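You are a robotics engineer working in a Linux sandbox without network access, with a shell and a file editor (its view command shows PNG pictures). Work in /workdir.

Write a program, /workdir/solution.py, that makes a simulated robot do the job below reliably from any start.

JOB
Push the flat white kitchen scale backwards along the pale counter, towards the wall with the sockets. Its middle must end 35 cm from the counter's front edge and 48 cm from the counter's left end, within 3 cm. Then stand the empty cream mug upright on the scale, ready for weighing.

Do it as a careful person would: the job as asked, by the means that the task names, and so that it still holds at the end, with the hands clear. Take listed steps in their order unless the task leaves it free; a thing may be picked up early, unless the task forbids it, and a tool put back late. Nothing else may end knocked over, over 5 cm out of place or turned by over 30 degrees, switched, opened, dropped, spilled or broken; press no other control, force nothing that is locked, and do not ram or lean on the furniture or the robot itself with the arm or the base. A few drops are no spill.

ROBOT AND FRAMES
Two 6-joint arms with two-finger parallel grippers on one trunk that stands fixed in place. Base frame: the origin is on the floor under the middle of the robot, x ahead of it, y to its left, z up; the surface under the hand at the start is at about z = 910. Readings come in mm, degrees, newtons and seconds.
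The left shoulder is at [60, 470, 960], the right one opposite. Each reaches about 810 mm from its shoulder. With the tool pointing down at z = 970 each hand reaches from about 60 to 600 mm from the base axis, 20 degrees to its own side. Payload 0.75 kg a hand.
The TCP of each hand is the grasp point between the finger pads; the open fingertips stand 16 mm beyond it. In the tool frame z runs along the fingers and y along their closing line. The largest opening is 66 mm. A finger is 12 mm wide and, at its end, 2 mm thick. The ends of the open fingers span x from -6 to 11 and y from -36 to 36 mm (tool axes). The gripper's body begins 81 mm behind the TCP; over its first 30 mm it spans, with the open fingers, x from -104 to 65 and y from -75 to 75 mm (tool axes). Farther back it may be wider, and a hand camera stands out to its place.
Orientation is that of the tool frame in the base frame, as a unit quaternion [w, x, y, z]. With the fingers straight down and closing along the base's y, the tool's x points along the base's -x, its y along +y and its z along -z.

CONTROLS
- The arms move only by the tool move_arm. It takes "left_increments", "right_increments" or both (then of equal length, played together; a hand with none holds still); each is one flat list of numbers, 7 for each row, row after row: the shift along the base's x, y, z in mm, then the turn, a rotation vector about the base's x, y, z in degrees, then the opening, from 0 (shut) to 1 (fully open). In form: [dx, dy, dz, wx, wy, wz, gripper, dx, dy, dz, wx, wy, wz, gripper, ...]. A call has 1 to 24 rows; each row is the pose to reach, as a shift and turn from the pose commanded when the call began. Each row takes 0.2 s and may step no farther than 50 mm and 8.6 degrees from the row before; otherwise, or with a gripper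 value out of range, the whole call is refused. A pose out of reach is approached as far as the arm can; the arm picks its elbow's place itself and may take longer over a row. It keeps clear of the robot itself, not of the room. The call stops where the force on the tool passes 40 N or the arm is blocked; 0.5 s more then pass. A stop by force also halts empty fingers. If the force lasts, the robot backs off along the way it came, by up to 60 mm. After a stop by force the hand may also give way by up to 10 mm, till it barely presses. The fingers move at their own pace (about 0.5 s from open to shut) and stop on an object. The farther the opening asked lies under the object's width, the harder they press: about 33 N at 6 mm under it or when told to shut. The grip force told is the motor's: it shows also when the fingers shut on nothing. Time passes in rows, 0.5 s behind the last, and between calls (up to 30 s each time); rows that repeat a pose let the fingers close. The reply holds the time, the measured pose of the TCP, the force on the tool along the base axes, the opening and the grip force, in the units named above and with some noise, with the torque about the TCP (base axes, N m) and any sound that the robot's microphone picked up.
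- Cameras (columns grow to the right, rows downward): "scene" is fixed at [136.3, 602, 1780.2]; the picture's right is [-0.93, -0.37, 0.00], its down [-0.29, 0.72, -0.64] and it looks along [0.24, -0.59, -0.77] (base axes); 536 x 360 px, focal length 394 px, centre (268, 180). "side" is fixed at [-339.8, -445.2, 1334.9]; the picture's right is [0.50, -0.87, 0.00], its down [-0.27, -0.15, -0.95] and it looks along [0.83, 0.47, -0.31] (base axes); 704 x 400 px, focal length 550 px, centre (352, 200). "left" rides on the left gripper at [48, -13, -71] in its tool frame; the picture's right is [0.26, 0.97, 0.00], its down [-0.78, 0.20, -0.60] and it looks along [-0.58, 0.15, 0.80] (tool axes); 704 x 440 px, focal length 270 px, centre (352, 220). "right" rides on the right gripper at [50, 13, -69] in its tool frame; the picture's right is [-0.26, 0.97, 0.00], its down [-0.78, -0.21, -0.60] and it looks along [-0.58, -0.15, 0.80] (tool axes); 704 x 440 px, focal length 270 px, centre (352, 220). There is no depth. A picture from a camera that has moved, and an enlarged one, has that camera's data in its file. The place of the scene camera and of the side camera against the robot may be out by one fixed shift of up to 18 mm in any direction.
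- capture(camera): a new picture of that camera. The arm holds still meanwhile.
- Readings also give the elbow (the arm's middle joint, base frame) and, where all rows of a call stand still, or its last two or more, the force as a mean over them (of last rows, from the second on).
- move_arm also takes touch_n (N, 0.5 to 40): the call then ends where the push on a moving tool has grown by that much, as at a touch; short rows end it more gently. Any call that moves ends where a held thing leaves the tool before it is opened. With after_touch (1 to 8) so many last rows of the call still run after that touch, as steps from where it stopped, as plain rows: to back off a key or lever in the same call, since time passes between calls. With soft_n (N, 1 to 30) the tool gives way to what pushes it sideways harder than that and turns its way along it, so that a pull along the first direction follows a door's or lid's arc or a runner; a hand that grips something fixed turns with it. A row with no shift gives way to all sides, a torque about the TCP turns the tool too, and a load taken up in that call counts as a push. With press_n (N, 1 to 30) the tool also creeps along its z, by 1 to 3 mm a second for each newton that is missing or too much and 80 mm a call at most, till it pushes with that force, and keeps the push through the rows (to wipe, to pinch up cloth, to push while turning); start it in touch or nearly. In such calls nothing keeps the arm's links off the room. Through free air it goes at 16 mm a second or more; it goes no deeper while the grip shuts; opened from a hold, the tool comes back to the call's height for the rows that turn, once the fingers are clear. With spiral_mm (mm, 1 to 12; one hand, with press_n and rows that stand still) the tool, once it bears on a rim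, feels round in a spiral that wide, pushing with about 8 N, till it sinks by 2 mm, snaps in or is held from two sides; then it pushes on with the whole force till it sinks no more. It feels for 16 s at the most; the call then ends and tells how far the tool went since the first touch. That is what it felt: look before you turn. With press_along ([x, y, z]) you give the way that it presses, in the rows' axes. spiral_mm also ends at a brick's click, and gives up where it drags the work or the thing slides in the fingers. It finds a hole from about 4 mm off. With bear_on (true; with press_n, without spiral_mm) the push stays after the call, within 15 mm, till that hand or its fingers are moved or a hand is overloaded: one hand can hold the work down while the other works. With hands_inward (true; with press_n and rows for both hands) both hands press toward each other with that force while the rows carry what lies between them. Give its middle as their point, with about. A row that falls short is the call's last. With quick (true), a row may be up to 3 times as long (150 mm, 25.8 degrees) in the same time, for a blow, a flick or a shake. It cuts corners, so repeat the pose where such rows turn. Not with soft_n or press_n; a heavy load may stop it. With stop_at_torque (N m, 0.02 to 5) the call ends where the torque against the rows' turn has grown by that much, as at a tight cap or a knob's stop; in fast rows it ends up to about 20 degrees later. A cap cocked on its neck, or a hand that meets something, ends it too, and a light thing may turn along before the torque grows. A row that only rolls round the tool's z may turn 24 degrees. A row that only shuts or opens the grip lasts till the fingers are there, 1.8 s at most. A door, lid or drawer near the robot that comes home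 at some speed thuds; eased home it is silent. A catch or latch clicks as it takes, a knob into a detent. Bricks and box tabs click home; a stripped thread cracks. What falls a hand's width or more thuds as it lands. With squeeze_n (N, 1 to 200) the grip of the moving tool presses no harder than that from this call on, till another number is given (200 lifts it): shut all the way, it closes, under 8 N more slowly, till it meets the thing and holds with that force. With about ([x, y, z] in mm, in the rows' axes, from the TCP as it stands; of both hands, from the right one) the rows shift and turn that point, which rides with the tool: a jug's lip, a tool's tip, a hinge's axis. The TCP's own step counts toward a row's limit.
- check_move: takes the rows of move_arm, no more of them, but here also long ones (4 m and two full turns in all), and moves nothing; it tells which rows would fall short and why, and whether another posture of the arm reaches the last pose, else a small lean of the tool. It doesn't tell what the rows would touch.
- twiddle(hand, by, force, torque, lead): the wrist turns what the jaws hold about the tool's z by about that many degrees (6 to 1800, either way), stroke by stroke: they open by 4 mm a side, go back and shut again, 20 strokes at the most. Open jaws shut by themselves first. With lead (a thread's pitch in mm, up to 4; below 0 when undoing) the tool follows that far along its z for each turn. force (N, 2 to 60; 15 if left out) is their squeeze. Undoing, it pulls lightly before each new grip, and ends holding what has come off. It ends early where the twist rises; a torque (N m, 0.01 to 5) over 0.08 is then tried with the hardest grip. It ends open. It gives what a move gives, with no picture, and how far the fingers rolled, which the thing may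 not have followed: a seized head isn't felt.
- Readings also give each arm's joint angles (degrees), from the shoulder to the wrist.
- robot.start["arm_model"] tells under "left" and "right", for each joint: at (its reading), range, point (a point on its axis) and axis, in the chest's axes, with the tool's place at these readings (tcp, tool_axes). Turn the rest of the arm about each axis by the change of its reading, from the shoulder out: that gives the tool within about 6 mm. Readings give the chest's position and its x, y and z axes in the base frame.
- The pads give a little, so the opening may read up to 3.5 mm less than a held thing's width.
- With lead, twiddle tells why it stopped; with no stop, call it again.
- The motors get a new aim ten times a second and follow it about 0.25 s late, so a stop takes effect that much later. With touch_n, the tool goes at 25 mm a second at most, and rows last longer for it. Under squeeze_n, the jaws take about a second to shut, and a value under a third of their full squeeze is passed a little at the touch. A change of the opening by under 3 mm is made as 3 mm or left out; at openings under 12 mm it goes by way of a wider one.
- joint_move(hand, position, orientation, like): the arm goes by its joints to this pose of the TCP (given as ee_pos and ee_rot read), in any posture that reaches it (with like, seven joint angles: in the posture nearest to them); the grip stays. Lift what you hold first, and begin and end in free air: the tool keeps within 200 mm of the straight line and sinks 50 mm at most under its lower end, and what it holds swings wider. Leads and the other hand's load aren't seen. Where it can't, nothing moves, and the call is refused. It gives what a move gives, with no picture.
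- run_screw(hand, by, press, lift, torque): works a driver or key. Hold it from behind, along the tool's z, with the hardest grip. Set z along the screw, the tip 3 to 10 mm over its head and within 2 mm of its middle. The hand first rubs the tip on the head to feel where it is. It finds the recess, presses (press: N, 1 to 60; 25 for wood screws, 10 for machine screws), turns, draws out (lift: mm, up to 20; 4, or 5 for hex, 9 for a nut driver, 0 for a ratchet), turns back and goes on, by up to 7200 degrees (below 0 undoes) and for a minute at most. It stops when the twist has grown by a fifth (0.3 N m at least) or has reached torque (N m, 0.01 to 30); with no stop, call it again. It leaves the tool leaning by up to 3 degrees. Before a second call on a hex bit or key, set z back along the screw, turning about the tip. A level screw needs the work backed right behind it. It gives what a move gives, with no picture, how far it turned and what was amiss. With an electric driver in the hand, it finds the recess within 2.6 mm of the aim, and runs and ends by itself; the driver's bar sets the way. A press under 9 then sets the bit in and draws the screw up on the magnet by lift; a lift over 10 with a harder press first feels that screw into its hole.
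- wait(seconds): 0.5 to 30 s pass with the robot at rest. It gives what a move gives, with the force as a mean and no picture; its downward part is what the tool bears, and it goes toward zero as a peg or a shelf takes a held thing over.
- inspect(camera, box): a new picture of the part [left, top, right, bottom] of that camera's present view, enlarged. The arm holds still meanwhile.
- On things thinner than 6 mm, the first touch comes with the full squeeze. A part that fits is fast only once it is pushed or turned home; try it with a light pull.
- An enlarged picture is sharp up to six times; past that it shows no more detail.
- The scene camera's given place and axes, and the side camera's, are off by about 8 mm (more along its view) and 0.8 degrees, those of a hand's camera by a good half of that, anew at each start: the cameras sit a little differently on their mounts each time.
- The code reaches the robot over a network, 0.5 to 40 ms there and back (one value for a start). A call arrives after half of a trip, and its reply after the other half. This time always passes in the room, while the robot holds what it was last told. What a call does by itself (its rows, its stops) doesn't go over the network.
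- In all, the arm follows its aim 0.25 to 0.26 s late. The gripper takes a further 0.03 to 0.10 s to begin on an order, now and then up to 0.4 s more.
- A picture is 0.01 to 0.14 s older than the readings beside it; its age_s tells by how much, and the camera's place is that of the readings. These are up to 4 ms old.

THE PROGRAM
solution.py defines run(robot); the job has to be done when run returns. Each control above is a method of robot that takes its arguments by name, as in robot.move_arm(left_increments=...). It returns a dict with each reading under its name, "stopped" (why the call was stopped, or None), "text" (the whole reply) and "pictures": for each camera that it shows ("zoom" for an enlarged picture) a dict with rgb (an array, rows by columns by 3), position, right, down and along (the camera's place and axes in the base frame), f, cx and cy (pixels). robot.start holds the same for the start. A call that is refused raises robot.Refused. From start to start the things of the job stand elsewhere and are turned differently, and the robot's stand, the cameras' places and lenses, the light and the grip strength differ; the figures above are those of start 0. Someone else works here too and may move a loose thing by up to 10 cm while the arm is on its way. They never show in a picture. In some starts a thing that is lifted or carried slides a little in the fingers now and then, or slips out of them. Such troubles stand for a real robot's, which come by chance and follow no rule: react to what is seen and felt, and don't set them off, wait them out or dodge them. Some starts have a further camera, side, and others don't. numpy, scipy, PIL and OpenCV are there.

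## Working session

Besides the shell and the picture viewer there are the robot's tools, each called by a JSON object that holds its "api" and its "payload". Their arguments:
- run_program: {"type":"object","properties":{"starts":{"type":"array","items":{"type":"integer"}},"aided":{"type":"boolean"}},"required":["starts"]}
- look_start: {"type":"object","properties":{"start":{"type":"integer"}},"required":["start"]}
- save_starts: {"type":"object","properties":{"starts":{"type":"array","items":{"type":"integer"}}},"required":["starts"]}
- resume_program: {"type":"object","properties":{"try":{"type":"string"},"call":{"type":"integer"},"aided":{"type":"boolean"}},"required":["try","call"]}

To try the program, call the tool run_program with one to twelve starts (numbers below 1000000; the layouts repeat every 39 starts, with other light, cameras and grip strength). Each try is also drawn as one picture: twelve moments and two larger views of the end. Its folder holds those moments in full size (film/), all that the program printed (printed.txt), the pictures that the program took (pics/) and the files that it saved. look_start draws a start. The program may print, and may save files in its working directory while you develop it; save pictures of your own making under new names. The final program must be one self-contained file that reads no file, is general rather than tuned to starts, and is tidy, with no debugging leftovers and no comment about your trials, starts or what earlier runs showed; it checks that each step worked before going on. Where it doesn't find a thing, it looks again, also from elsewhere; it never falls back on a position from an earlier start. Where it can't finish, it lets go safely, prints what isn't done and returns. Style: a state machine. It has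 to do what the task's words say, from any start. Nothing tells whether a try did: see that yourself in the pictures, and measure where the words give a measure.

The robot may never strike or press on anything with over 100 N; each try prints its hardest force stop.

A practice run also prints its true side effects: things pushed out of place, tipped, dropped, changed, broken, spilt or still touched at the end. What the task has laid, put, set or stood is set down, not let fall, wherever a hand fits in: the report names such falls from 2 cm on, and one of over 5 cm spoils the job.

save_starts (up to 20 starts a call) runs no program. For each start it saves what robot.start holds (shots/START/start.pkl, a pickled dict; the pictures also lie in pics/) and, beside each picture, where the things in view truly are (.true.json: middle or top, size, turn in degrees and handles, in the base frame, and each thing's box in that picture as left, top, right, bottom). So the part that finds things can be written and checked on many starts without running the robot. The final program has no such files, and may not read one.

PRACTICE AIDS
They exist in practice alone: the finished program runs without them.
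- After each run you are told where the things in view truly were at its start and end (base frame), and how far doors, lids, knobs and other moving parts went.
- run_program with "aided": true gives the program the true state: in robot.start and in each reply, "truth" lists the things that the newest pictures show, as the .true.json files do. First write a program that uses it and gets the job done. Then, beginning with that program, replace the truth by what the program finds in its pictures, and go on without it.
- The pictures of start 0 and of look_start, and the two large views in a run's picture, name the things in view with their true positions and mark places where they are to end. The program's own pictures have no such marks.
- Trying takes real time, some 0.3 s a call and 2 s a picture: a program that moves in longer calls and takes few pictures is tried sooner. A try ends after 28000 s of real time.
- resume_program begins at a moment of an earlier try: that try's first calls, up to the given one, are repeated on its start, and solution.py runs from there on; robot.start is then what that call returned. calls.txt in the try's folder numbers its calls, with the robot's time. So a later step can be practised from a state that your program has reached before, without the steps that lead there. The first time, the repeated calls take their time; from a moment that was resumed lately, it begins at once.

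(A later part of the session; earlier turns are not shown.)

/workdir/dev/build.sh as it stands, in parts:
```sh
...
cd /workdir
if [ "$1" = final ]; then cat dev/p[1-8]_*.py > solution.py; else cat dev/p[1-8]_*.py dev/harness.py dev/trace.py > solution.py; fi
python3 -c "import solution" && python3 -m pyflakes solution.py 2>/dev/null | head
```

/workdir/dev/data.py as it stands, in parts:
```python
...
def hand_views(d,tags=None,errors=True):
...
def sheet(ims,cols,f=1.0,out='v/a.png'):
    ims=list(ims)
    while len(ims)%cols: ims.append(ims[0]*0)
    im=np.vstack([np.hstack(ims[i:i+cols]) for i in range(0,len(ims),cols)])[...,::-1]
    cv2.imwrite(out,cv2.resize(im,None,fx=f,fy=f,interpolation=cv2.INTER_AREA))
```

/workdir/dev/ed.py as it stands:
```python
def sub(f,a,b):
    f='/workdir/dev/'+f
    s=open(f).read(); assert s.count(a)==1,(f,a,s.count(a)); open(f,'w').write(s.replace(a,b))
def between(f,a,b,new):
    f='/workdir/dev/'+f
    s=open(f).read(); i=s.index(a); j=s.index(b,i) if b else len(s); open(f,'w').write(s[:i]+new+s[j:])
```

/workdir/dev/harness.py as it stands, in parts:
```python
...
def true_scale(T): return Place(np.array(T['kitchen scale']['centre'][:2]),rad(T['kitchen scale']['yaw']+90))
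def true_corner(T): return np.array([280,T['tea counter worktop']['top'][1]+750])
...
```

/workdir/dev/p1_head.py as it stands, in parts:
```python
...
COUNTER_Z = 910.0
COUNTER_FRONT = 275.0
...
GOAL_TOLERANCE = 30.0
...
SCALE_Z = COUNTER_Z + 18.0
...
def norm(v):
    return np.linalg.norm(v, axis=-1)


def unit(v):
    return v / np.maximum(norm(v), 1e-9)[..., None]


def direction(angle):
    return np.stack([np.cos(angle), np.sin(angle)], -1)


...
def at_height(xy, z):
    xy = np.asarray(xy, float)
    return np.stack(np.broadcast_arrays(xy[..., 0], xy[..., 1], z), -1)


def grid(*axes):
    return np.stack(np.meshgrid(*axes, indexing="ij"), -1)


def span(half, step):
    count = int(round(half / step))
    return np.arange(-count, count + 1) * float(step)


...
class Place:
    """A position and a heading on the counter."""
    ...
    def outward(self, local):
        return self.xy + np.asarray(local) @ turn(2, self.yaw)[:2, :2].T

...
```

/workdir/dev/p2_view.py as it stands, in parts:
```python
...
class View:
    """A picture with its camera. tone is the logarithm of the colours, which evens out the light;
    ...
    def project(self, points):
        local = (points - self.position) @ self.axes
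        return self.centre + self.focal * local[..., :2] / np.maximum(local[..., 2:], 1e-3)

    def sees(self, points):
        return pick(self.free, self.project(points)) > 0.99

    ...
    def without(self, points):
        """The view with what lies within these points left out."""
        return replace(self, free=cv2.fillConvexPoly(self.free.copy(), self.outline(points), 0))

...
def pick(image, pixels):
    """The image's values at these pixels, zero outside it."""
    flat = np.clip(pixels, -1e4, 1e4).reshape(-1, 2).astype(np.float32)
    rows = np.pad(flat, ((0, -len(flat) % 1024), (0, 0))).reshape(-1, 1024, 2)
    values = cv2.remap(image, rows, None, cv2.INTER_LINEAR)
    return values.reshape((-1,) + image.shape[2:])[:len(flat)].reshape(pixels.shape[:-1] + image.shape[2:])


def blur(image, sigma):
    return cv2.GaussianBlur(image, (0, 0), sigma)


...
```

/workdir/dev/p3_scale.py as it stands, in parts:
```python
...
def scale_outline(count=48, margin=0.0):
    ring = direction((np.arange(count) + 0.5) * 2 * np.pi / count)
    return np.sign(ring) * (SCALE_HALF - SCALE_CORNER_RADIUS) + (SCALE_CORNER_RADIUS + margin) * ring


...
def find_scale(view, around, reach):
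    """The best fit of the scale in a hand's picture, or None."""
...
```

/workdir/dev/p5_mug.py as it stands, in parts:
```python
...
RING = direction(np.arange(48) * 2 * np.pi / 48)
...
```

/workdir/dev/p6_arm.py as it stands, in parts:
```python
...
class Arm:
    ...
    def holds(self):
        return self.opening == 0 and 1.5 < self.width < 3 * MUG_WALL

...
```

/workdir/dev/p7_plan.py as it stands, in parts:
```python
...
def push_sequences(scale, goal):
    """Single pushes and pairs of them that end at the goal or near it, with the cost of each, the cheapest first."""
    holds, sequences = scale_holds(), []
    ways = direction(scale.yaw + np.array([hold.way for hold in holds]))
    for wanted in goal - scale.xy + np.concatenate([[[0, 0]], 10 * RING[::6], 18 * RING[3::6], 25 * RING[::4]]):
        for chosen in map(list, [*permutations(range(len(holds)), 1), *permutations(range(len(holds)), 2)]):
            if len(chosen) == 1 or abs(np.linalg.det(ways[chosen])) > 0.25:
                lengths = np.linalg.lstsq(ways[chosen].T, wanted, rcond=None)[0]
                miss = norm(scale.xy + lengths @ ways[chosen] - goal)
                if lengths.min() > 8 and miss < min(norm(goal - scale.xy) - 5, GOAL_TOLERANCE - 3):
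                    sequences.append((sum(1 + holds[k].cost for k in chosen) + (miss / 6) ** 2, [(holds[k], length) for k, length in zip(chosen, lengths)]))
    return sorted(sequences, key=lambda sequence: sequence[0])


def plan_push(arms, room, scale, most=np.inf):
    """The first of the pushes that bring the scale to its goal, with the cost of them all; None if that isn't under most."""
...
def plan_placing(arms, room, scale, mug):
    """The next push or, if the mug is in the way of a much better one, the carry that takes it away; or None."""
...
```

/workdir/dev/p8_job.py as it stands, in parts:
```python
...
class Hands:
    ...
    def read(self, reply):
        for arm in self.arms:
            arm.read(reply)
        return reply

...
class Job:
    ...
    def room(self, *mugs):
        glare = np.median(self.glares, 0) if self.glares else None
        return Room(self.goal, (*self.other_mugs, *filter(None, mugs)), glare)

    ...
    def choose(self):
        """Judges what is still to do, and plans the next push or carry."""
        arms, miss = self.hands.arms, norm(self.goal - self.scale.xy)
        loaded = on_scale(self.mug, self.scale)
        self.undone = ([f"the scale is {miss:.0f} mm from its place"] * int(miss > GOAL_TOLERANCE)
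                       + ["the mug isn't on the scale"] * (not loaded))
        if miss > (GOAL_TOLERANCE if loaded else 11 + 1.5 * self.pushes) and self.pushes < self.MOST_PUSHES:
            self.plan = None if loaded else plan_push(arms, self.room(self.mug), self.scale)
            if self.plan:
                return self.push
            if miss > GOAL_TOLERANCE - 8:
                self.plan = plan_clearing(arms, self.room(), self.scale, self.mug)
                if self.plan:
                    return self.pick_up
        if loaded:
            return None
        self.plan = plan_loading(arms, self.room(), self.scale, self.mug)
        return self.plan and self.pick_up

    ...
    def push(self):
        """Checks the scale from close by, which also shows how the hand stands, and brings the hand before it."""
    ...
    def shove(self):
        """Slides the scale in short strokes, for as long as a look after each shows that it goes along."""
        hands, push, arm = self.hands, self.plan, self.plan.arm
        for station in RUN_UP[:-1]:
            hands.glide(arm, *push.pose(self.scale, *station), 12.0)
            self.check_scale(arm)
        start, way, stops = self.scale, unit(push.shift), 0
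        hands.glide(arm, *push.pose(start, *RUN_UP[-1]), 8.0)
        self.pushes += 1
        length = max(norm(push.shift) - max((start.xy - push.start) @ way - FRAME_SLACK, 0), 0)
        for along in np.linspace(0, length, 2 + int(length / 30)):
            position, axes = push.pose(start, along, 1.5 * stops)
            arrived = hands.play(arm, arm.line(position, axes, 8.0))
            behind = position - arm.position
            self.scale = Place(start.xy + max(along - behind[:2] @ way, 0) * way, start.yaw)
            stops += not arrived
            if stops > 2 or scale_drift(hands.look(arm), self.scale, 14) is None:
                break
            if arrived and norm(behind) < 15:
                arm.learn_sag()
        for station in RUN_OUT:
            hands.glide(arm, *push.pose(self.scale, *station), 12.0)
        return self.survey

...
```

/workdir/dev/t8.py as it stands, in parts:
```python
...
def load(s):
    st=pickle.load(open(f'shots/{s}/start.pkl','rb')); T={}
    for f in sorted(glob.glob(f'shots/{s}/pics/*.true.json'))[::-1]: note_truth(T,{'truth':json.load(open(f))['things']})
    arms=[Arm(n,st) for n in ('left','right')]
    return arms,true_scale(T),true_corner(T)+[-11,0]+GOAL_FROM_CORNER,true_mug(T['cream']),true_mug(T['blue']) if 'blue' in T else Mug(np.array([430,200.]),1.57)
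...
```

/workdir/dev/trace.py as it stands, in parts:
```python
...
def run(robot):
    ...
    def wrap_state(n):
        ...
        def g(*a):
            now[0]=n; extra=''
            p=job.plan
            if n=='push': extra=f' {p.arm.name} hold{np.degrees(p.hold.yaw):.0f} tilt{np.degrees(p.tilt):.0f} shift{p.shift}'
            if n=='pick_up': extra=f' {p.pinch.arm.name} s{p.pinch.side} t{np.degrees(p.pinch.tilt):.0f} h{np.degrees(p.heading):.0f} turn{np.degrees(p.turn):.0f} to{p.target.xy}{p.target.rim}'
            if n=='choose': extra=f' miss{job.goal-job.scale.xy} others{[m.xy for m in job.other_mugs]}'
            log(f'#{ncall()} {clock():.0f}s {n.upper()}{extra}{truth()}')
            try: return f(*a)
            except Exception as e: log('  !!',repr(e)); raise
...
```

```bash
cd /workdir; cat dev/p6_arm.py; cat dev/harness.py; cat dev/t43.py; cat dev/t41.py dev/t42.py
```

```text
# ---------------------------------------------------------------- the arms

def tool_axes(heading, tilt):
    """Fingers closing level, pointing along the heading and leaning by tilt from straight down."""
    return turn(2, heading) @ turn(1, np.pi - np.asarray(tilt, float))


def box_edges(low, high, spacing=14.0):
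    corners = grid(*zip(low, high)).reshape(-1, 3)
    return np.unique(np.concatenate([np.linspace(a, b, 2 + int(norm(b - a) / spacing))
                                     for a in corners for b in corners if (a < b).sum() == 1 and (a <= b).all()]), axis=0)


def finger_points(opening):
    tip, root = box_edges([-2, 0, 16], [9, 2, 17]), box_edges([-25, 6, -43], [29, 29, -42], 60)
    points = np.concatenate([np.linspace(tip, root, 5).reshape(-1, 3), box_edges([-20, 7, -76], [20, 29, -60], 60)])
    points = points + [0, opening / 2, 0]
    return np.concatenate([points, points * [1, -1, 1]])


def body_points(camera):
    return np.concatenate([box_edges([-20, -76, -100], [22, 76, -78], 20), box_edges(camera - 12, camera + 12, 30),
                           box_edges([-104, -22, -135], [-30, 22, -92], 40), box_edges([-30, -30, -215], [30, 30, -130], 90)])


def placed(points, position, axes):
    """Points given in tool axes, for each of the tool's poses."""
    return np.asarray(position)[..., None, :] + points @ np.swapaxes(axes, -1, -2)


def between(first, last, step):
    """Poses on the straight way from one pose to another, at most step mm and step / 6 degrees apart."""
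    shift, twist = last[0] - first[0], rotation_vector(last[1] @ first[1].T)
    count = int(np.ceil(max(norm(shift) / step, norm(twist) / rad(step / 6), 1)))
    return [(first[0] + k / count * shift, rotation(k / count * twist) @ first[1]) for k in range(1, count + 1)]


class Arm:
    """One arm's geometry and state. Joints: waist, shoulder, elbow, forearm roll, wrist pitch, wrist roll.

    Its joints are those of the motors. Its poses are the true ones as far as they are known:
    the readings, shifted and twisted by what pictures and touches have shown."""

    def __init__(self, name, start):
        model = start["arm_model"][name]
        points = np.array(model["point"]) + start["chest position"]
        upper = points[3] - points[1]
        self.name, self.side = name, 1 if name == "left" else -1
        self.shoulder = points[1]
        self.upper, self.fore = norm(upper), norm(points[5] - points[3])
        self.hand = norm(np.array(model["tcp"]) - model["point"][5])
        self.crank = np.arccos(upper[2] / self.upper) * np.sign(upper[0]) - rad(model["at"][1])
        self.limits = rad(np.delete(model["range"], 2, 0))
        self.limits[4, 0] = rad(10)
        self.shift, self.twist = np.zeros(3), np.eye(3)
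        self.lag, self.sag = np.zeros((2, 6))
        self.opening, self.calibrated, self.halted = FULL_OPENING, False, False
        self.read(start)
        self.aim, self.heading_for = self.reading, self.joints
        camera = View.of(start["pictures"][name])
        self.camera = replace(camera, position=(camera.position - self.position) @ self.axes, axes=self.axes.T @ camera.axes)
        self.body = body_points(self.camera.position)
        self.view(start["pictures"][name])

    def read(self, reply):
        w, x, y, z = reply[self.name + "_ee_rot"]
        self.reading = np.array(reply[self.name + "_ee_pos"], float), Rotation.from_quat([x, y, z, w]).as_matrix()
        self.width, self.force = reply[self.name + "_width"], reply[self.name + "_force"]
        self.position, self.axes = self.as_true(*self.reading)
        self.joints = self.solve(self.position, self.axes)[0]

    def as_true(self, position, axes):
        return position + self.shift, self.twist @ axes

    def as_read(self, position, axes):
        return position - self.shift, self.twist.T @ axes

    def view(self, picture):
        """A picture of this hand's camera, placed by the arm's pose. The first good one sets the camera's mount."""
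        camera = replace(self.camera, tone=View.of(picture).tone)
        shift = None if self.calibrated or self.width < FULL_OPENING - 2 else mount_shift(camera)
        if shift is not None:
            self.camera, self.calibrated = replace(camera, position=camera.position + shift), True
        return replace(camera, position=self.position + self.axes @ self.camera.position, axes=self.axes @ camera.axes,
                       pivot=self.position, free=self.free_picture(self.width, 3 if self.calibrated else 20))

    def trust(self, view):
        """Takes the hand's true pose from a view of the present pose that was corrected by what it shows."""
        axes = view.axes @ self.camera.axes.T
        self.correct(view.position - axes @ self.camera.position, axes)

    def correct(self, position, axes):
        self.position, self.axes = position, axes
        self.shift, self.twist = position - self.reading[0], axes @ self.reading[1].T

    def distrust(self):
        """Goes back to the bare readings, as what was learnt holds only for postures like the one it was learnt in."""
        self.correct(*self.reading)

    def holds(self):
        return self.opening == 0 and 1.5 < self.width < 3 * MUG_WALL

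    def hull(self, opening=FULL_OPENING):
        return np.concatenate([finger_points(opening), self.body])

    def wrist(self, position, axes):
        position, axes = self.as_read(position, axes)
        return position - self.hand * axes[..., 2]

    def arm_joints(self, wrist):
        """The first three joints for a place of the wrist, and the reach left over there."""
        d = wrist - self.shoulder
        full = self.upper + self.fore
        length = np.clip(norm(d), 60.0, full - 0.1)
        inner = np.arccos((self.upper ** 2 + length ** 2 - self.fore ** 2) / (2 * self.upper * length))
        bend = np.arccos((length ** 2 - self.upper ** 2 - self.fore ** 2) / (2 * self.upper * self.fore))
        lean = np.arctan2(norm(d[..., :2]), d[..., 2]) - inner
        return np.stack([bearing(d), lean - self.crank, bend + self.crank], -1), full - norm(d)

    def solve(self, position, axes):
        """Joints for tool poses, and the room they leave: mm of reach or degrees to a joint's end."""
        first, spare = self.arm_joints(self.wrist(position, axes))
        m = np.swapaxes(turn(2, first[..., 0]) @ turn(1, first[..., 1] + first[..., 2]), -1, -2) @ self.twist.T @ axes
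        last = np.stack([np.arctan2(m[..., 1, 2], m[..., 0, 2]), np.arccos(np.clip(m[..., 2, 2], -1, 1)),
                         np.arctan2(m[..., 2, 1], -m[..., 2, 0])], -1)
        joints = np.concatenate([first, last], -1)
        ends = np.degrees(np.minimum(joints - self.limits[:, 0], self.limits[:, 1] - joints).min(-1))
        return joints, np.minimum(spare, 3 * ends)

    def pose(self, joints):
        q = np.moveaxis(joints, -1, 0)
        waist = turn(2, q[0])
        fore = waist @ turn(1, q[1] + q[2])
        axes = fore @ turn(2, q[3]) @ turn(1, q[4]) @ turn(2, q[5])
        elbow = self.shoulder + self.upper * (waist @ turn(1, q[1] + self.crank))[..., 2]
        return self.as_true(elbow + self.fore * fore[..., 2] + self.hand * axes[..., 2], axes)

    def line(self, position, axes, step=25.0):
        """Joints along a straight way to a pose."""
        return np.array([self.solve(*pose)[0] for pose in between(self.pose(self.heading_for), (position, axes), step)])

    def swing(self, position, axes):
        """Joints along a way to a pose on which the hand stays in the free air over the counter's front."""
        share = np.linspace(0, 1, 200)[:, None]
        wrist = (1 - share) * self.wrist(self.position, self.axes) + share * self.wrist(position, axes)
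        joints = self.joints + share * (self.solve(position, axes)[0] - self.joints)
        joints[:, :3] = self.arm_joints(wrist)[0]
        hull = placed(self.hull(), *self.pose(joints))
        for axis, sense, excess in ((2, 1, FREE_AIR_Z - hull[..., 2].min(1)), (0, -1, hull[..., 0].max(1) - FREE_AIR_X)):
            allowed = (1 - share[:, 0]) * max(excess[0], 0) + share[:, 0] * max(excess[-1], 0)
            wrist[:, axis] += sense * np.maximum(excess - allowed, 0)
        joints[:, :3] = self.arm_joints(wrist)[0]
        places, turns = self.pose(joints)
        effort = np.maximum(norm(np.diff(places, axis=0)) / 36, norm(rotation_vector(turns[1:] @ turns[:-1].swapaxes(1, 2))) / rad(6))
        effort = np.concatenate([[0], np.cumsum(effort + 1e-9)])
        count = int(np.ceil(effort[-1])) + 1
        marks = np.minimum(np.arange(1, count + 1) - 0.5, count - 1) / (count - 1) * effort[-1]
        return np.stack([np.interp(marks, effort, column) for column in joints.T], -1)

    def play(self, joints):
        """By how much friction holds each joint back; in the shoulder it grows with the arm's stretch."""
        stretch = self.upper * np.sin(joints[1] + self.crank) + self.fore * np.sin(joints[1] + joints[2])
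        return rad([0.2, np.interp(stretch, [150, 560], [0.55, 1.2]), 0.55, 0.15, 0.2, 0.15])

    def aims(self, path):
        """The poses to command for a path, each joint led by its sag and by the play that friction leaves."""
        aims = [self.aim]
        for joints in path:
            self.lag = np.clip(self.lag + 8 * (joints - self.heading_for), -self.play(joints), self.play(joints))
            aims += between(aims[-1], self.as_read(*self.pose(joints + self.lag + self.sag)), 48.0)
            self.heading_for = joints
        return aims[1:]

    def rows(self, aims):
        """The flat rows of one move_arm call."""
        (origin, origin_axes), self.aim = self.aim, aims[-1]
        return [float(number) for position, axes in aims for number in
                (*(position - origin), *np.degrees(rotation_vector(axes @ origin_axes.T)), self.opening / FULL_OPENING)]

    def learn_sag(self):
        """Takes what the arm stands off its command now as the lead that it needs from here on.

        After a stop it is the command that is in doubt, not the sag."""
        if self.halted:
            self.aim = self.as_read(*self.pose(self.joints + self.lag + self.sag))
        self.sag = self.solve(*self.as_true(*self.aim))[0] - self.joints - self.lag
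        self.heading_for, self.halted = self.joints, False

    def halt(self):
        """After a stop the robot holds the arm about where it stands."""
        self.aim, self.heading_for, self.halted = self.reading, self.joints, True

    def free_picture(self, opening, slack):
        """One where the camera's picture isn't covered by the fingers."""
        free = np.ones(self.camera.free.shape, np.uint8)
        for side in (1, -1):
            finger = FINGER + [0, (opening - FULL_OPENING) / 2, 0]
            points = np.concatenate([finger, finger[[0, 0, 3, 3]] + [[4, 0, -4], [0, 0, -25], [-2, 0, -6], [5, 0, -50]]])
            cv2.fillConvexPoly(free, self.camera.outline(points * [1, side, 1]), 0)
        return cv2.erode(free, np.ones((2 * slack + 1,) * 2, np.uint8)).astype(np.float32)

    def margins(self, positions, axes, points):
        """By how many degrees these points would lie clear of the fingers and the picture's border, for each pose."""
        camera = self.camera
        free = np.pad(self.free_picture(self.width, 0)[1:-1, 1:-1], 1).astype(np.uint8)
        pixels = camera.project((points - positions[:, None]) @ axes)
        stretch = (1 + (norm(pixels - camera.centre) / camera.focal) ** 2) ** 0.8
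        return np.degrees(pick(cv2.distanceTransform(free, cv2.DIST_L2, 3), pixels) / camera.focal / stretch)

    def easy(self, positions, axes):
        """Those of the poses that the arm takes with ease."""
        joints, spare = self.solve(positions, axes)
        keep = (spare > 15) & (np.abs(joints[:, 3]) < rad(100)) & (np.abs(joints[:, 5]) < rad(160))
        return positions[keep], axes[keep]

    def lookouts(self, target, low, high, count=200000):
        """Poses with the camera in a box, looking more or less at the target."""
        random = np.random.default_rng(0)
        eyes = random.uniform(low, high, (count, 3))
        along = unit(unit(target - eyes) + random.normal(0, 0.25, (count, 3)))
        right = unit(np.cross(along, at_height(direction(random.uniform(-np.pi, np.pi, count)), 0.0)))
        axes = np.stack([right, np.cross(along, right), along], -1) @ self.camera.axes.T
        return self.easy(eyes - axes @ self.camera.position, axes)

    def poses_over(self, position, axes, low, high, count=20000):
        """Poses over a given one by low to high mm, turned only a little against it."""
        random = np.random.default_rng(0)
        return self.easy(position + random.uniform([-120, -120, low], [120, 120, high], (count, 3)),
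                         rotation(random.normal(0, rad(9), (count, 3))) @ axes)


# ======== development only
import pickle, traceback, time
np.set_printoptions(precision=1,suppress=True,linewidth=200)
def note_truth(truth,r):
    T=r.get('truth') or []
    m=sorted([t for t in T if t['name']=='mug'],key=lambda t:t['centre'][1])
    for t in T: truth[t['name']]=t
    if len(m)==2 and 'blue' not in truth: truth['blue']=m[1]
    if 'blue' in truth and m:
        d=[norm(np.array(t['centre'])-truth['blue']['centre']) for t in m]
        for t,e in zip(m,d):
            truth['blue' if (e==min(d) and (len(m)==2 or e<15)) else 'cream']=t
    elif m: truth['cream']=m[0]
def true_mug(t): return Mug(np.array(t['centre'][:2])-19*direction(rad(t['yaw'])),rad(t['yaw']),t['centre'][2]+47.5)
def true_scale(T): return Place(np.array(T['kitchen scale']['centre'][:2]),rad(T['kitchen scale']['yaw']+90))
def true_corner(T): return np.array([280,T['tea counter worktop']['top'][1]+750])
class Spy:
    def __init__(s,robot): s._r=robot; s.start=robot.start; s.Refused=robot.Refused; s.log=[('start',{},robot.start)]; s.truth={}; note_truth(s.truth,robot.start)
    def __getattr__(s,n):
        f=getattr(s._r,n)
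        def g(**k):
            r=f(**k); s.log.append((n,k,r)); note_truth(s.truth,r); return r
        return g
    def mark(s,tag,**k): s.log.append(('mark',dict(tag=tag,**k),{}))
    def save(s): pickle.dump(s.log,open('log.pkl','wb'))
exec(open('dev/t8.py').read().split("if __name__")[0])
def true_clear(P,G):
    "distance of points from the true furnishing"
    x,y,z=P[...,0],P[...,1]-G[1],P[...,2]
    def cyl(cx,cy,r,z0,z1): return np.hypot(np.maximum(np.hypot(x-cx,y-cy)-r,0),np.maximum(np.maximum(z-z1,z0-z),0))
    def box(lo,hi): return norm(np.maximum(np.maximum(np.array(lo)-np.stack([x,y,z],-1),np.stack([x,y,z],-1)-hi),0))
    return dict(pot=np.minimum.reduce([cyl(683,-330,118,910,1130),box([540,-355,940],[570,-305,985]),box([643,-480,1060],[723,-180,1095])]).min(),
       kettle=np.minimum.reduce([cyl(670,318,90,910,1130),box([561,251,940],[600,285,956]),box([655,177,950],[685,260,1120])]).min(),
       spoon=box([358,-390,910],[382,-252,922]).min())
def spoon(G): return grid(np.arange(357,384,3.),G[1]+np.arange(-300,-250,3.)).reshape(-1,2)
def free_scale(S,G,mugs):
    P=at_height(S.outward(np.concatenate([scale_outline(96),np.linspace([-110,-85],[110,-85],20),np.linspace([-110,85],[110,85],20)])),915)
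    return S.xy[0]>345 and S.xy[0]<650 and min(true_clear(P,G).values())>3 and Room(G,mugs).mug_clearance(P)>3
def free_mug(M,S,G,B):
    P=carried_points(M.xy[None],np.array([M.rim]),np.array([M.yaw]))[0]
    return M.xy[0]>295 and from_scale(S,M.xy)>42 and from_scale(S,P[:,:2]).min()>2 and B.distance(P).min()>3 and min(true_clear(P,G).values())>3
def episode(arms,S,G,M,B,rnd,load=False,slip=False):
    out='';pushes=0; bad=''; t=time.time()
    for it in range(12):
        miss=norm(G-S.xy)
        if miss<=11+1.5*pushes or pushes>=9: break
        p=plan_placing(arms,Room(G,(B,),None,spoon(G)),S,M)
        if p is None: out+=' NONE'; break
        if isinstance(p,Carry): M=Mug(p.target.xy,M.yaw+p.turn); out+=' clear'; continue
        c=true_clear(placed(p.arm.hull(),*p.poses(S)),G)
        for k,v in c.items():
            if v<6: bad+=f' {k}{v:.0f}'
        h=np.degrees(p.hold.yaw); out+=f' {p.arm.name[0]}{h:.0f}t{np.degrees(p.tilt):.0f}L{p.length:.0f}'
        veer=rad(rnd.normal(-3.3,2.5)) if p.arm.name=='right' and 10<h<80 else rad(rnd.normal(0,1.5))
        flat=abs(h)<1 or abs(h)>80
        S=Place(S.xy+(p.length+rnd.normal(-1,4))*direction(S.yaw+p.hold.way+(rad(rnd.normal(1,2)) if flat else veer))+[0,3*flat],S.yaw+(rad(1) if flat else veer*p.length/82)); pushes+=1
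    miss=norm(G-S.xy)
    if miss>22: bad+=f' MISS{G-S.xy}'
    if load:
        for it in range(4):
            c=plan_loading(arms,Room(G,(B,)),S,M)
            if not c: bad+=f' NOCARRY{M.xy-[0,G[1]]}{np.degrees(M.yaw):.0f}'; break
            out+=f' {c.pinch.arm.name[0].upper()}{np.degrees(c.pinch.tilt):.0f}'
            xy,rims,hd=c.way(M,S); cc=true_clear(placed(c.pinch.arm.hull(),*c.pinch.pose(xy,rims,hd)),G)
            for k,v in cc.items():
                if v<6: bad+=f' m{k}{v:.0f}'
            if slip:
                k=rnd.integers(len(xy)//3,len(xy)); at=xy[k]+rnd.normal(0,12,2); on=(np.abs(S.inward(at))<SCALE_HALF-3).all()
                while not on and from_scale(S,at)<40: at=at+3*unit(at-S.xy)
                M=Mug(at,M.yaw+hd[k]-hd[0]+rnd.normal(0,.3),(SCALE_Z if on else COUNTER_Z)+MUG_HEIGHT); slip=False; out+=' slip'
                if on_scale(M,S): break
                continue
            if c.target.rim>1010: break
            M=Mug(c.target.xy,M.yaw+c.turn)
        else: bad+=' LOOP'
    return out+f' ={miss:.0f} {time.time()-t:.0f}s',bad
if __name__=='__main__':
    mode,N,seed=sys.argv[1],int(sys.argv[2]),int(sys.argv[3]); rnd=np.random.default_rng(seed); nb=n=0
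    for s in range(20):
        arms,S0,G,M0,B=load(s)
        for i in range(N):
            S,M=S0,M0
            for _ in range(100):
                d=rnd.uniform(55,100)*direction(rnd.uniform(0,7))
                if mode=='scale':
                    S=Place(S0.xy+d,rad(rnd.normal(0,4)))
                    if free_scale(S,G,(M,B)): break
                elif mode=='mug':
                    M=Mug(M0.xy+d,M0.yaw+rnd.normal(0,.2))
                    if free_mug(M,S,G,B): break
                else: break
            out,bad=episode(arms,S,G,M,B,rnd,mode!='scale',mode=='slip'); n+=1; nb+=bool(bad)
            print('BAD' if bad else 'ok ',s,f'G{G[1]:.0f} S{(S.xy-[0,G[1]]).round()}{np.degrees(S.yaw):.0f}',out,bad,flush=True)
    print('TOTAL',nb,n)
exec(open('dev/data.py').read())
out=[]
for d in sorted(glob.glob('runs/01[123]_*')):
    got=set()
    for tag,a,v,rgb,T in hand_views(d,('search','survey')):
        if tag in got or 'kitchen scale' not in T: continue
        S=true_scale(T); fit=find_scale(v,S.xy,(100,100))
        if not fit: continue
        got.add(tag); w,P,_=fit
        out.append((d[5:],tag,P.__dict__,S.__dict__,true_corner(T),replace(w,tone=w.tone.astype(np.float16),free=w.free.astype(np.uint8)).__dict__))
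        if len(got)==2: break
pickle.dump(out,open('/tmp/litter.pkl','wb')); print(len(out))
exec(open('dev/data.py').read())
def items():
    for d,tag,P,S,C,v in pickle.load(open('/tmp/litter.pkl','rb')):
        v=View(**v); yield d,tag,Place(**P),Place(**S),C,replace(v,tone=v.tone.astype(np.float32),free=v.free.astype(np.float32))
if __name__=='__main__':
    ims=[]
    for d,tag,P,S,C,v in items():
        if tag!=sys.argv[1]: continue
        cells=P.outward(grid(-span(170,2),-span(220,2))); px=v.project(at_height(cells,COUNTER_Z+4))
        im=np.clip((np.exp(pick(v.tone,px))-10)*(0.3+0.7*pick(v.free,px))[...,None],0,255).astype(np.uint8)
        cv2.putText(im,d[2:],(2,12),0,0.45,(255,255,0),1); ims.append(im)
    sheet(ims,6,1.0)
```

```bash
cd /workdir; cat dev/data.py; cat dev/t8.py; cat dev/ed.py; cat dev/tr.py; cat dev/show.py; cat dev/t38.py dev/t39.py dev/t40.py; ls runs | tail -40; nproc
```

```text
import pickle,glob,json,sys,time
sys.path.insert(0,'dev')
exec(''.join(open(f).read() for f in sorted(glob.glob('dev/p[1-7]_*.py'))+['dev/harness.py']))
def hand_views(d,tags=None,errors=True):
    L=pickle.load(open(d+'/log.pkl','rb')); s=L[0][2]
    arms={n:Arm(n,s) for n in('left','right')}
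    truth={}; tag=None; n=-1
    for name,k,r in L:
        if name=='mark':
            tag=k['tag']
            for x,e in k.get('errors',{}).items():
                if errors and isinstance(e,tuple): arms[x].shift,arms[x].twist=e
        else: n+=1
        if 'left_ee_pos' in r:
            for a in arms.values(): a.read(r)
        note_truth(truth,r)
        if name=='capture' and k['camera'] in arms:
            a=arms[k['camera']]; p=r['pictures'][a.name]; v=a.view(p); a.n=n
            if tags is not None and tag not in tags: continue
            yield tag,a,v,np.ascontiguousarray(p['rgb']).copy(),dict(truth)
def draw(im,v,P,c,closed=False):
    u=v.project(P); cv2.polylines(im,[np.clip(u*16,-1e6,1e6).astype(np.int32)],closed,c,1,cv2.LINE_AA,4)
def label(im,t): cv2.putText(im,t,(4,22),0,0.7,(255,255,0),2); return im
def sheet(ims,cols,f=1.0,out='v/a.png'):
    ims=list(ims)
    while len(ims)%cols: ims.append(ims[0]*0)
    im=np.vstack([np.hstack(ims[i:i+cols]) for i in range(0,len(ims),cols)])[...,::-1]
    cv2.imwrite(out,cv2.resize(im,None,fx=f,fy=f,interpolation=cv2.INTER_AREA))
exec(open('dev/data.py').read())
def load(s):
    st=pickle.load(open(f'shots/{s}/start.pkl','rb')); T={}
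    for f in sorted(glob.glob(f'shots/{s}/pics/*.true.json'))[::-1]: note_truth(T,{'truth':json.load(open(f))['things']})
    arms=[Arm(n,st) for n in ('left','right')]
    return arms,true_scale(T),true_corner(T)+[-11,0]+GOAL_FROM_CORNER,true_mug(T['cream']),true_mug(T['blue']) if 'blue' in T else Mug(np.array([430,200.]),1.57)
if __name__=='__main__':
  for s in range(20):
    arms,S,G,M,B=load(s); out=f'{s} {G-S.xy}'; t=time.time()
    for i in range(3):
        if norm(G-S.xy)<14: break
        p=plan_push(arms,Room(G,(M,B)),S)
        if p is None: out+=' NONE'; break
        cl=Room(G,(M,B)).clearance(placed(p.arm.hull(),*p.pose(S,np.linspace(-22,norm(p.shift),10)))).min()
        out+=f' | {p.arm.name[0]} h{np.degrees(p.hold.yaw):.0f} t{np.degrees(p.tilt):.0f} {np.round(p.shift)} c{cl:.0f}'; S=Place(S.xy+p.shift,S.yaw)
    t1=time.time(); c=plan_loading(arms,Room(G,(B,)),Place(G),M)
    out+=' || '+(f'{c.pinch.arm.name[0]} s{c.pinch.side} t{np.degrees(c.pinch.tilt):.0f} h{np.degrees(c.heading):.0f} turn{np.degrees(c.turn):.0f} off{norm(c.target.xy-G):.0f} sp{c.pinch.arm.solve(*c.pinch.pose(M.xy,M.rim+17,c.heading))[1]:.0f},{c.pinch.arm.solve(*c.pinch.pose(c.target.xy,c.target.rim+17,c.heading+c.turn))[1]:.0f} G{G[1]:.0f} {c.cost:.1f}' if c else 'NONE')
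    print(out,round(t1-t,1),round(time.time()-t1,1))
def sub(f,a,b):
    f='/workdir/dev/'+f
    s=open(f).read(); assert s.count(a)==1,(f,a,s.count(a)); open(f,'w').write(s.replace(a,b))
def between(f,a,b,new):
    f='/workdir/dev/'+f
    s=open(f).read(); i=s.index(a); j=s.index(b,i) if b else len(s); open(f,'w').write(s[:i]+new+s[j:])
import sys,re
# tr.py run from to [filter]
L=open(f'runs/{sys.argv[1]}/trace.txt').read().split('\n'); a,b=int(sys.argv[2]),int(sys.argv[3]); mode=sys.argv[4] if len(sys.argv)>4 else 's'
n=0
for l in L:
    m=re.search(r'#(\d+)',l); n=int(m.group(1)) if m else n
    if not a<=n<=b: continue
    l=re.sub(r' +',' ',l).replace('[ ','[').replace(' ]',']').replace('array','')
    if 's' in mode and 'm' not in mode: l=re.sub(r' TM.*','',l)
    if 'm' in mode and 's' not in mode: l=re.sub(r'\|TS.*? TM','TM',l)
    if 'h' in mode and not (l.startswith('#') or '!!' in l or 'STOP' in l) or 'h' in mode and re.search('FIND_MUG|RECOVER|SHOVE|FEEL_H',l): continue
    if ' mv ' in l: l=re.sub(r'(\d)\.\d',r'\1',l).replace(' w66','').replace('.]',']').replace('. ',' ')
    print(l[:190])
# show.py cols scale run:call,call ...
import sys,pickle,cv2,numpy as np
ims=[]
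for a in sys.argv[3:]:
    d,ns=a.split(':'); L=[x for x in pickle.load(open(f'runs/{d}/log.pkl','rb')) if x[0]!='mark']
    for n in ns.split(','):
        im=np.ascontiguousarray(list(L[int(n)][2]['pictures'].values())[0]['rgb'][...,::-1]); im=cv2.resize(im,(704,440))
        cv2.putText(im,f'{d} {n}',(4,24),0,0.8,(0,255,255),2); ims.append(im)
c=int(sys.argv[1]); f=float(sys.argv[2])
while len(ims)%c: ims.append(ims[0]*0)
cv2.imwrite('v/a.png',cv2.resize(np.vstack([np.hstack(ims[i:i+c]) for i in range(0,len(ims),c)]),None,fx=f,fy=f,interpolation=cv2.INTER_AREA))
exec(open('dev/data.py').read())
import re
def check_pics(runs):
    for d in sorted(sum([glob.glob(f'runs/{r}_*') for r in runs],[])):
        L=re.sub(r'\[ +','[',open(d+'/trace.txt').read()).split('\n'); info={}; hold=None; k=0
        for i,l in enumerate(L):
            m=re.search(r'PUSH (\w)\w+ hold(\S+) tilt(\d+)',l)
            if m: hold=f'{m.group(1)} h{m.group(2)} t{m.group(3)}'; k=-99
            if 'trust' in l: k=0
            if l.startswith('#') and 'SURVEY' in l: hold=None
            m=re.search(r'#(\d+) pic \w+ \|TS\[(.*?)\](\S+) d\[(.*?)\](\S+)',l)
            if m and hold and k>=0:
                S=Place(np.array(m.group(2).split(),float)+np.array(m.group(4).split(),float),rad(float(m.group(3))+float(m.group(5))))
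                info[int(m.group(1))]=(hold,k,S,np.array(m.group(4).split(),float)); k+=1
        for tag,a,v,rgb,T in hand_views(d):
            if a.n in info: yield (d[5:],a.n,*info[a.n],v,rgb)
if __name__=='__main__':
    out=[(d,n,h,k,S,e,replace(v,tone=v.tone.astype(np.float16),free=v.free.astype(np.uint8))) for d,n,h,k,S,e,v,rgb in check_pics(['011','012','013']) if k<4]
    out=[(d,n,h,k,S.__dict__,e,v.__dict__) for d,n,h,k,S,e,v in out]
    pickle.dump(out,open('/tmp/checks.pkl','wb')); print(len(out))
exec(open('dev/data.py').read())
def checks():
    for d,n,h,k,S,e,v in pickle.load(open('/tmp/checks.pkl','rb')):
        v=View(**v); yield d,n,h,k,Place(**S),e,replace(v,tone=v.tone.astype(np.float32),free=v.free.astype(np.float32))
if __name__=='__main__':
  rows={}
  for d,n,h,k,S,e,v in checks():
    vis=lambda c,half: v.sees(at_height(S.outward(c+grid(span(half[0],1),span(half[1],1))),SCALE_Z)).mean()
    b=match_mark(v,S,'button',15); lg=match_mark(v,S,'logo',15)
    rows.setdefault((h,d,n-(0,2,0,0)[k] if k<2 else None) if k<2 else 0,[]).append(f'k{k} B{vis(BUTTON,(13,13))*9.9:.0f}{"+" if b is not None else "-"} D{vis(DISPLAY,DISPLAY_HALF)*9.9:.0f} L{vis(LOGO,(9,30))*9.9:.0f}{"+" if lg is not None else "-"}{" JUMP" if norm(e)>25 else ""}')
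  for key in sorted(k for k in rows if k): print(key[0].ljust(11),key[1].ljust(12),' | '.join(rows[key]))
exec(open('dev/t39.py').read().split("if __name__")[0])
def mark_scores(view, scale, name, reach, step=0.5):
    middle, height, half, smoothing = SCALE_MARKS[name]
    size = view.pixel_size(mark_point(scale, name))
    window = middle + grid(span(half[0] + reach, step), span(half[1] + reach, step))
    pixels = view.project(at_height(scale.outward(window), height))
    patch, image = middle + grid(span(half[0], step), span(half[1], step)), blur(-grey(pick(view.tone, pixels)), smoothing)
    scores = correlate(image, scale_print(patch, max(0.35, 0.55 * size), 15)[0])
    covered = (pick(view.free, pixels) < 0.99).astype(np.float32)
    scores[cv2.matchTemplate(covered, np.ones(patch.shape[:2], np.float32), cv2.TM_CCORR) > 0.5] = -1
    return scores
def disp(view,scale,reach):
    patch, offsets = grid(span(DISPLAY_HALF[0] + 5, 1), span(DISPLAY_HALF[1] + 5, 1)), grid(span(reach, 1), span(reach, 1))
    window = DISPLAY + grid(span(DISPLAY_HALF[0] + 5 + reach, 1), span(DISPLAY_HALF[1] + 5 + reach, 1))
    pixels = view.project(at_height(scale.outward(window), SCALE_Z))
    free = (pick(view.free, pixels) > 0.99).astype(np.float32)
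    tint = green(pick(blur(view.tone, 1.0), pixels)) * free
    inside = (np.abs(patch) <= DISPLAY_HALF).all(-1).astype(np.float32)
    (within, covered), (around, rim) = ([cv2.matchTemplate(image, part, cv2.TM_CCORR) for image in (tint, free)] for part in (inside, 1 - inside))
    return within / np.maximum(covered, 0.5 * inside.sum()) - around / np.maximum(rim, 1)
near=[];far=[];dn=[];df=[]
for d,n,h,k,S,e,v in checks():
    s=mark_scores(v,S,'button',110); off=norm(grid(span(110,.5),span(110,.5)))
    a,b=s[off<15].max(),s[off>25].max()
    g=disp(v,S,110); o=np.abs(grid(span(110,1),span(110,1))); c=g[o.max(-1)<15].max(); f=g[(o[...,0]>30)|(o[...,1]>60)].max()
    where=grid(span(110,1),span(110,1))[np.unravel_index(np.argmax(g),g.shape)]
    if norm(e)>25: print('JUMP',d,n,k,e,f'{a:.2f} {b:.2f} | {c:.3f} {g.max():.3f}',where)
    else:
        near.append(a); far.append(b); dn.append(c); df.append(f)
        if np.abs(where).max()>=15: print('  odd',d,n,k,h,f'{a:.2f} {c:.3f} {g.max():.3f}',where)
print('near',np.sort(near).round(2)[::6]); print('far',np.sort(far).round(2)[-12:]*100); print((np.percentile(dn,[0,5,50,100])*1000),np.sort(df)[-10:]*1000)
print((np.sort(near)[np.sort(near)>0.5]*100).round()[:30])
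008_start8
009_start0
009_start2
009_start3
010_start13
010_start14
010_start19
010_start2
010_start3
010_start7
011_start1
011_start11
011_start14
011_start17
011_start3
011_start7
012_start10
012_start12
012_start13
012_start15
012_start19
012_start2
012_start4
012_start5
012_start6
012_start7
012_start8
012_start9
013_start39
013_start40
013_start42
013_start43
013_start45
013_start46
013_start50
013_start52
013_start53
013_start55
013_start56
013_start57
2
```

```bash
cd /workdir; cat > /tmp/e1.py <<'EOF'
import sys; sys.path.insert(0,'dev')
from ed import *
between('p7_plan.py','    for wanted in goal - scale.xy + np.concatenate([[[0, 0]], 10','    return sorted(sequences',
'''    wanted = goal - scale.xy + np.concatenate([[[0, 0]], 10 * RING[::6], 18 * RING[3::6], 25 * RING[::4]])
    for chosen in map(list, [*permutations(range(len(holds)), 1), *permutations(range(len(holds)), 2)]):
        if len(chosen) == 1 or abs(np.linalg.det(ways[chosen])) > 0.25:
            lengths = wanted @ np.linalg.pinv(ways[chosen])
            misses = norm(scale.xy + lengths @ ways[chosen] - goal)
            costs = sum(1 + holds[k].cost for k in chosen) + (misses / 6) ** 2
            for i in np.flatnonzero((lengths.min(1) > 8) & (misses < min(norm(goal - scale.xy) - 5, GOAL_TOLERANCE - 3))):
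                sequences.append((costs[i], [(holds[k], length) for k, length in zip(chosen, lengths[i])]))
''')
between('p8_job.py','            self.plan = None if loaded else plan_push(','        if loaded:\n            return None',
'''            self.plan = plan_placing(arms, self.room(), self.scale, self.mug)
            if isinstance(self.plan, Push):
                return self.push
            if self.plan and miss > GOAL_TOLERANCE - 8:
                return self.pick_up
''')
sub('p8_job.py','start, way, stops = self.scale, unit(push.shift), 0','start, way, stops = self.scale, direction(self.scale.yaw + push.hold.way), 0')
sub('p8_job.py','length = max(norm(push.shift) - ','length = max(push.length - ')
sub('trace.py',"shift{p.shift}'","len{p.length:.0f} top{int(p.on_top)}'")
EOF
python3 /tmp/e1.py
cat > dev/t44.py <<'EOF'
exec(open('dev/data.py').read())
out=[]
for d in sorted(glob.glob('runs/01[123]_*')):
    last=-9
    for tag,a,v,rgb,T in hand_views(d,('push',)):
        if 'kitchen scale' not in T: continue
        S=true_scale(T)
        if v.position[2]<1030: continue
        fit=find_scale(v,S.xy,(100,100))
        if not fit or S.xy[0]>480: continue
        w,P,_=fit
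        out.append((d[5:]+a.name[0],tag,P.__dict__,S.__dict__,true_corner(T),replace(w,tone=w.tone.astype(np.float16),free=w.free.astype(np.uint8)).__dict__))
        break
pickle.dump(out,open('/tmp/litter2.pkl','wb')); print(len(out))
EOF
python3 dev/t44.py; sed 's#/tmp/litter.pkl#/tmp/litter2.pkl#' dev/t42.py > dev/t45.py; python3 dev/t45.py push
```

```text
27
```

View /workdir/v/a.png

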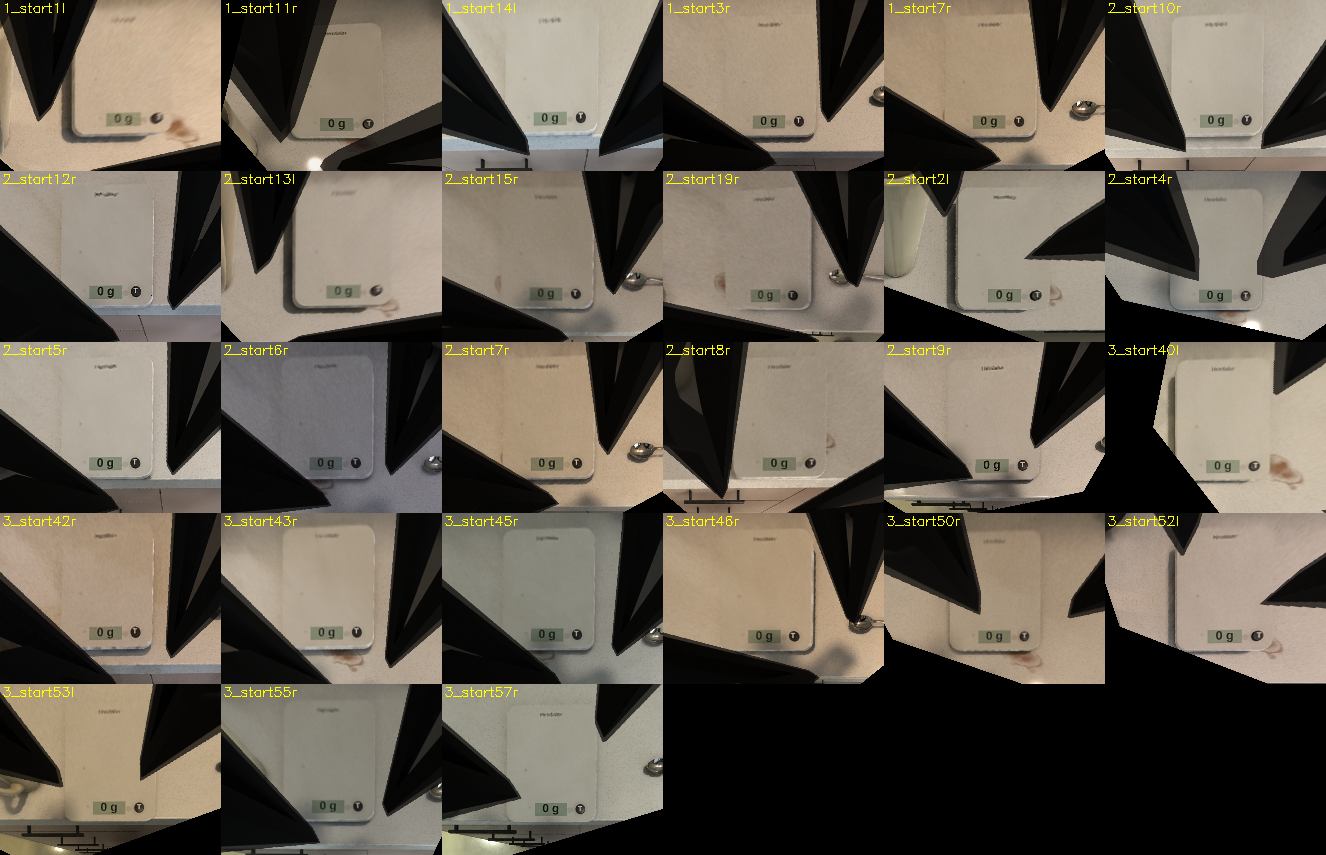

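```bash
cd /workdir; cat > dev/t46.py <<'EOF'
exec(open('dev/data.py').read())
def items(f):
    for d,tag,P,S,C,v in pickle.load(open(f,'rb')):
        v=View(**v); yield d,tag,Place(**P),Place(**S),C,replace(v,tone=v.tone.astype(np.float32),free=v.free.astype(np.float32))
def darkness(view, scale):
    view = view.without(at_height(scale.outward(scale_outline(margin=14)), [[COUNTER_Z], [SCALE_Z]]))
    cells = at_height(scale.outward(grid(-span(170, 2), -span(220, 2))), COUNTER_Z + 5)
    seen = view.sees(cells) & (cells[..., 0] > COUNTER_FRONT + 35)
    red = pick(blur(view.tone[..., 0], 0.7), view.project(cells)) * seen
    return cv2.morphologyEx(red, cv2.MORPH_BLACKHAT, np.ones((23, 23))) * seen, cells
ims=[]
for f,want in (('/tmp/litter2.pkl','push'),('/tmp/litter.pkl',sys.argv[1])):
  for d,tag,P,S,C,v in items(f):
    if tag!=want: continue
    k,cells=darkness(v,P); px=v.project(cells)
    im=np.clip((np.exp(pick(v.tone,px))-10)*(0.3+0.7*pick(v.free,px))[...,None],0,255).astype(np.uint8)
    im[k>0.35]=(0,255,0); im[k>0.5]=(0,128,255); im[k>0.7]=(255,0,0)
    cv2.putText(im,d[2:],(2,12),0,0.45,(255,255,0),1); ims.append(im)
sheet(ims,8,1.0)
EOF
python3 dev/t46.py search
```

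```text
(no output)
```

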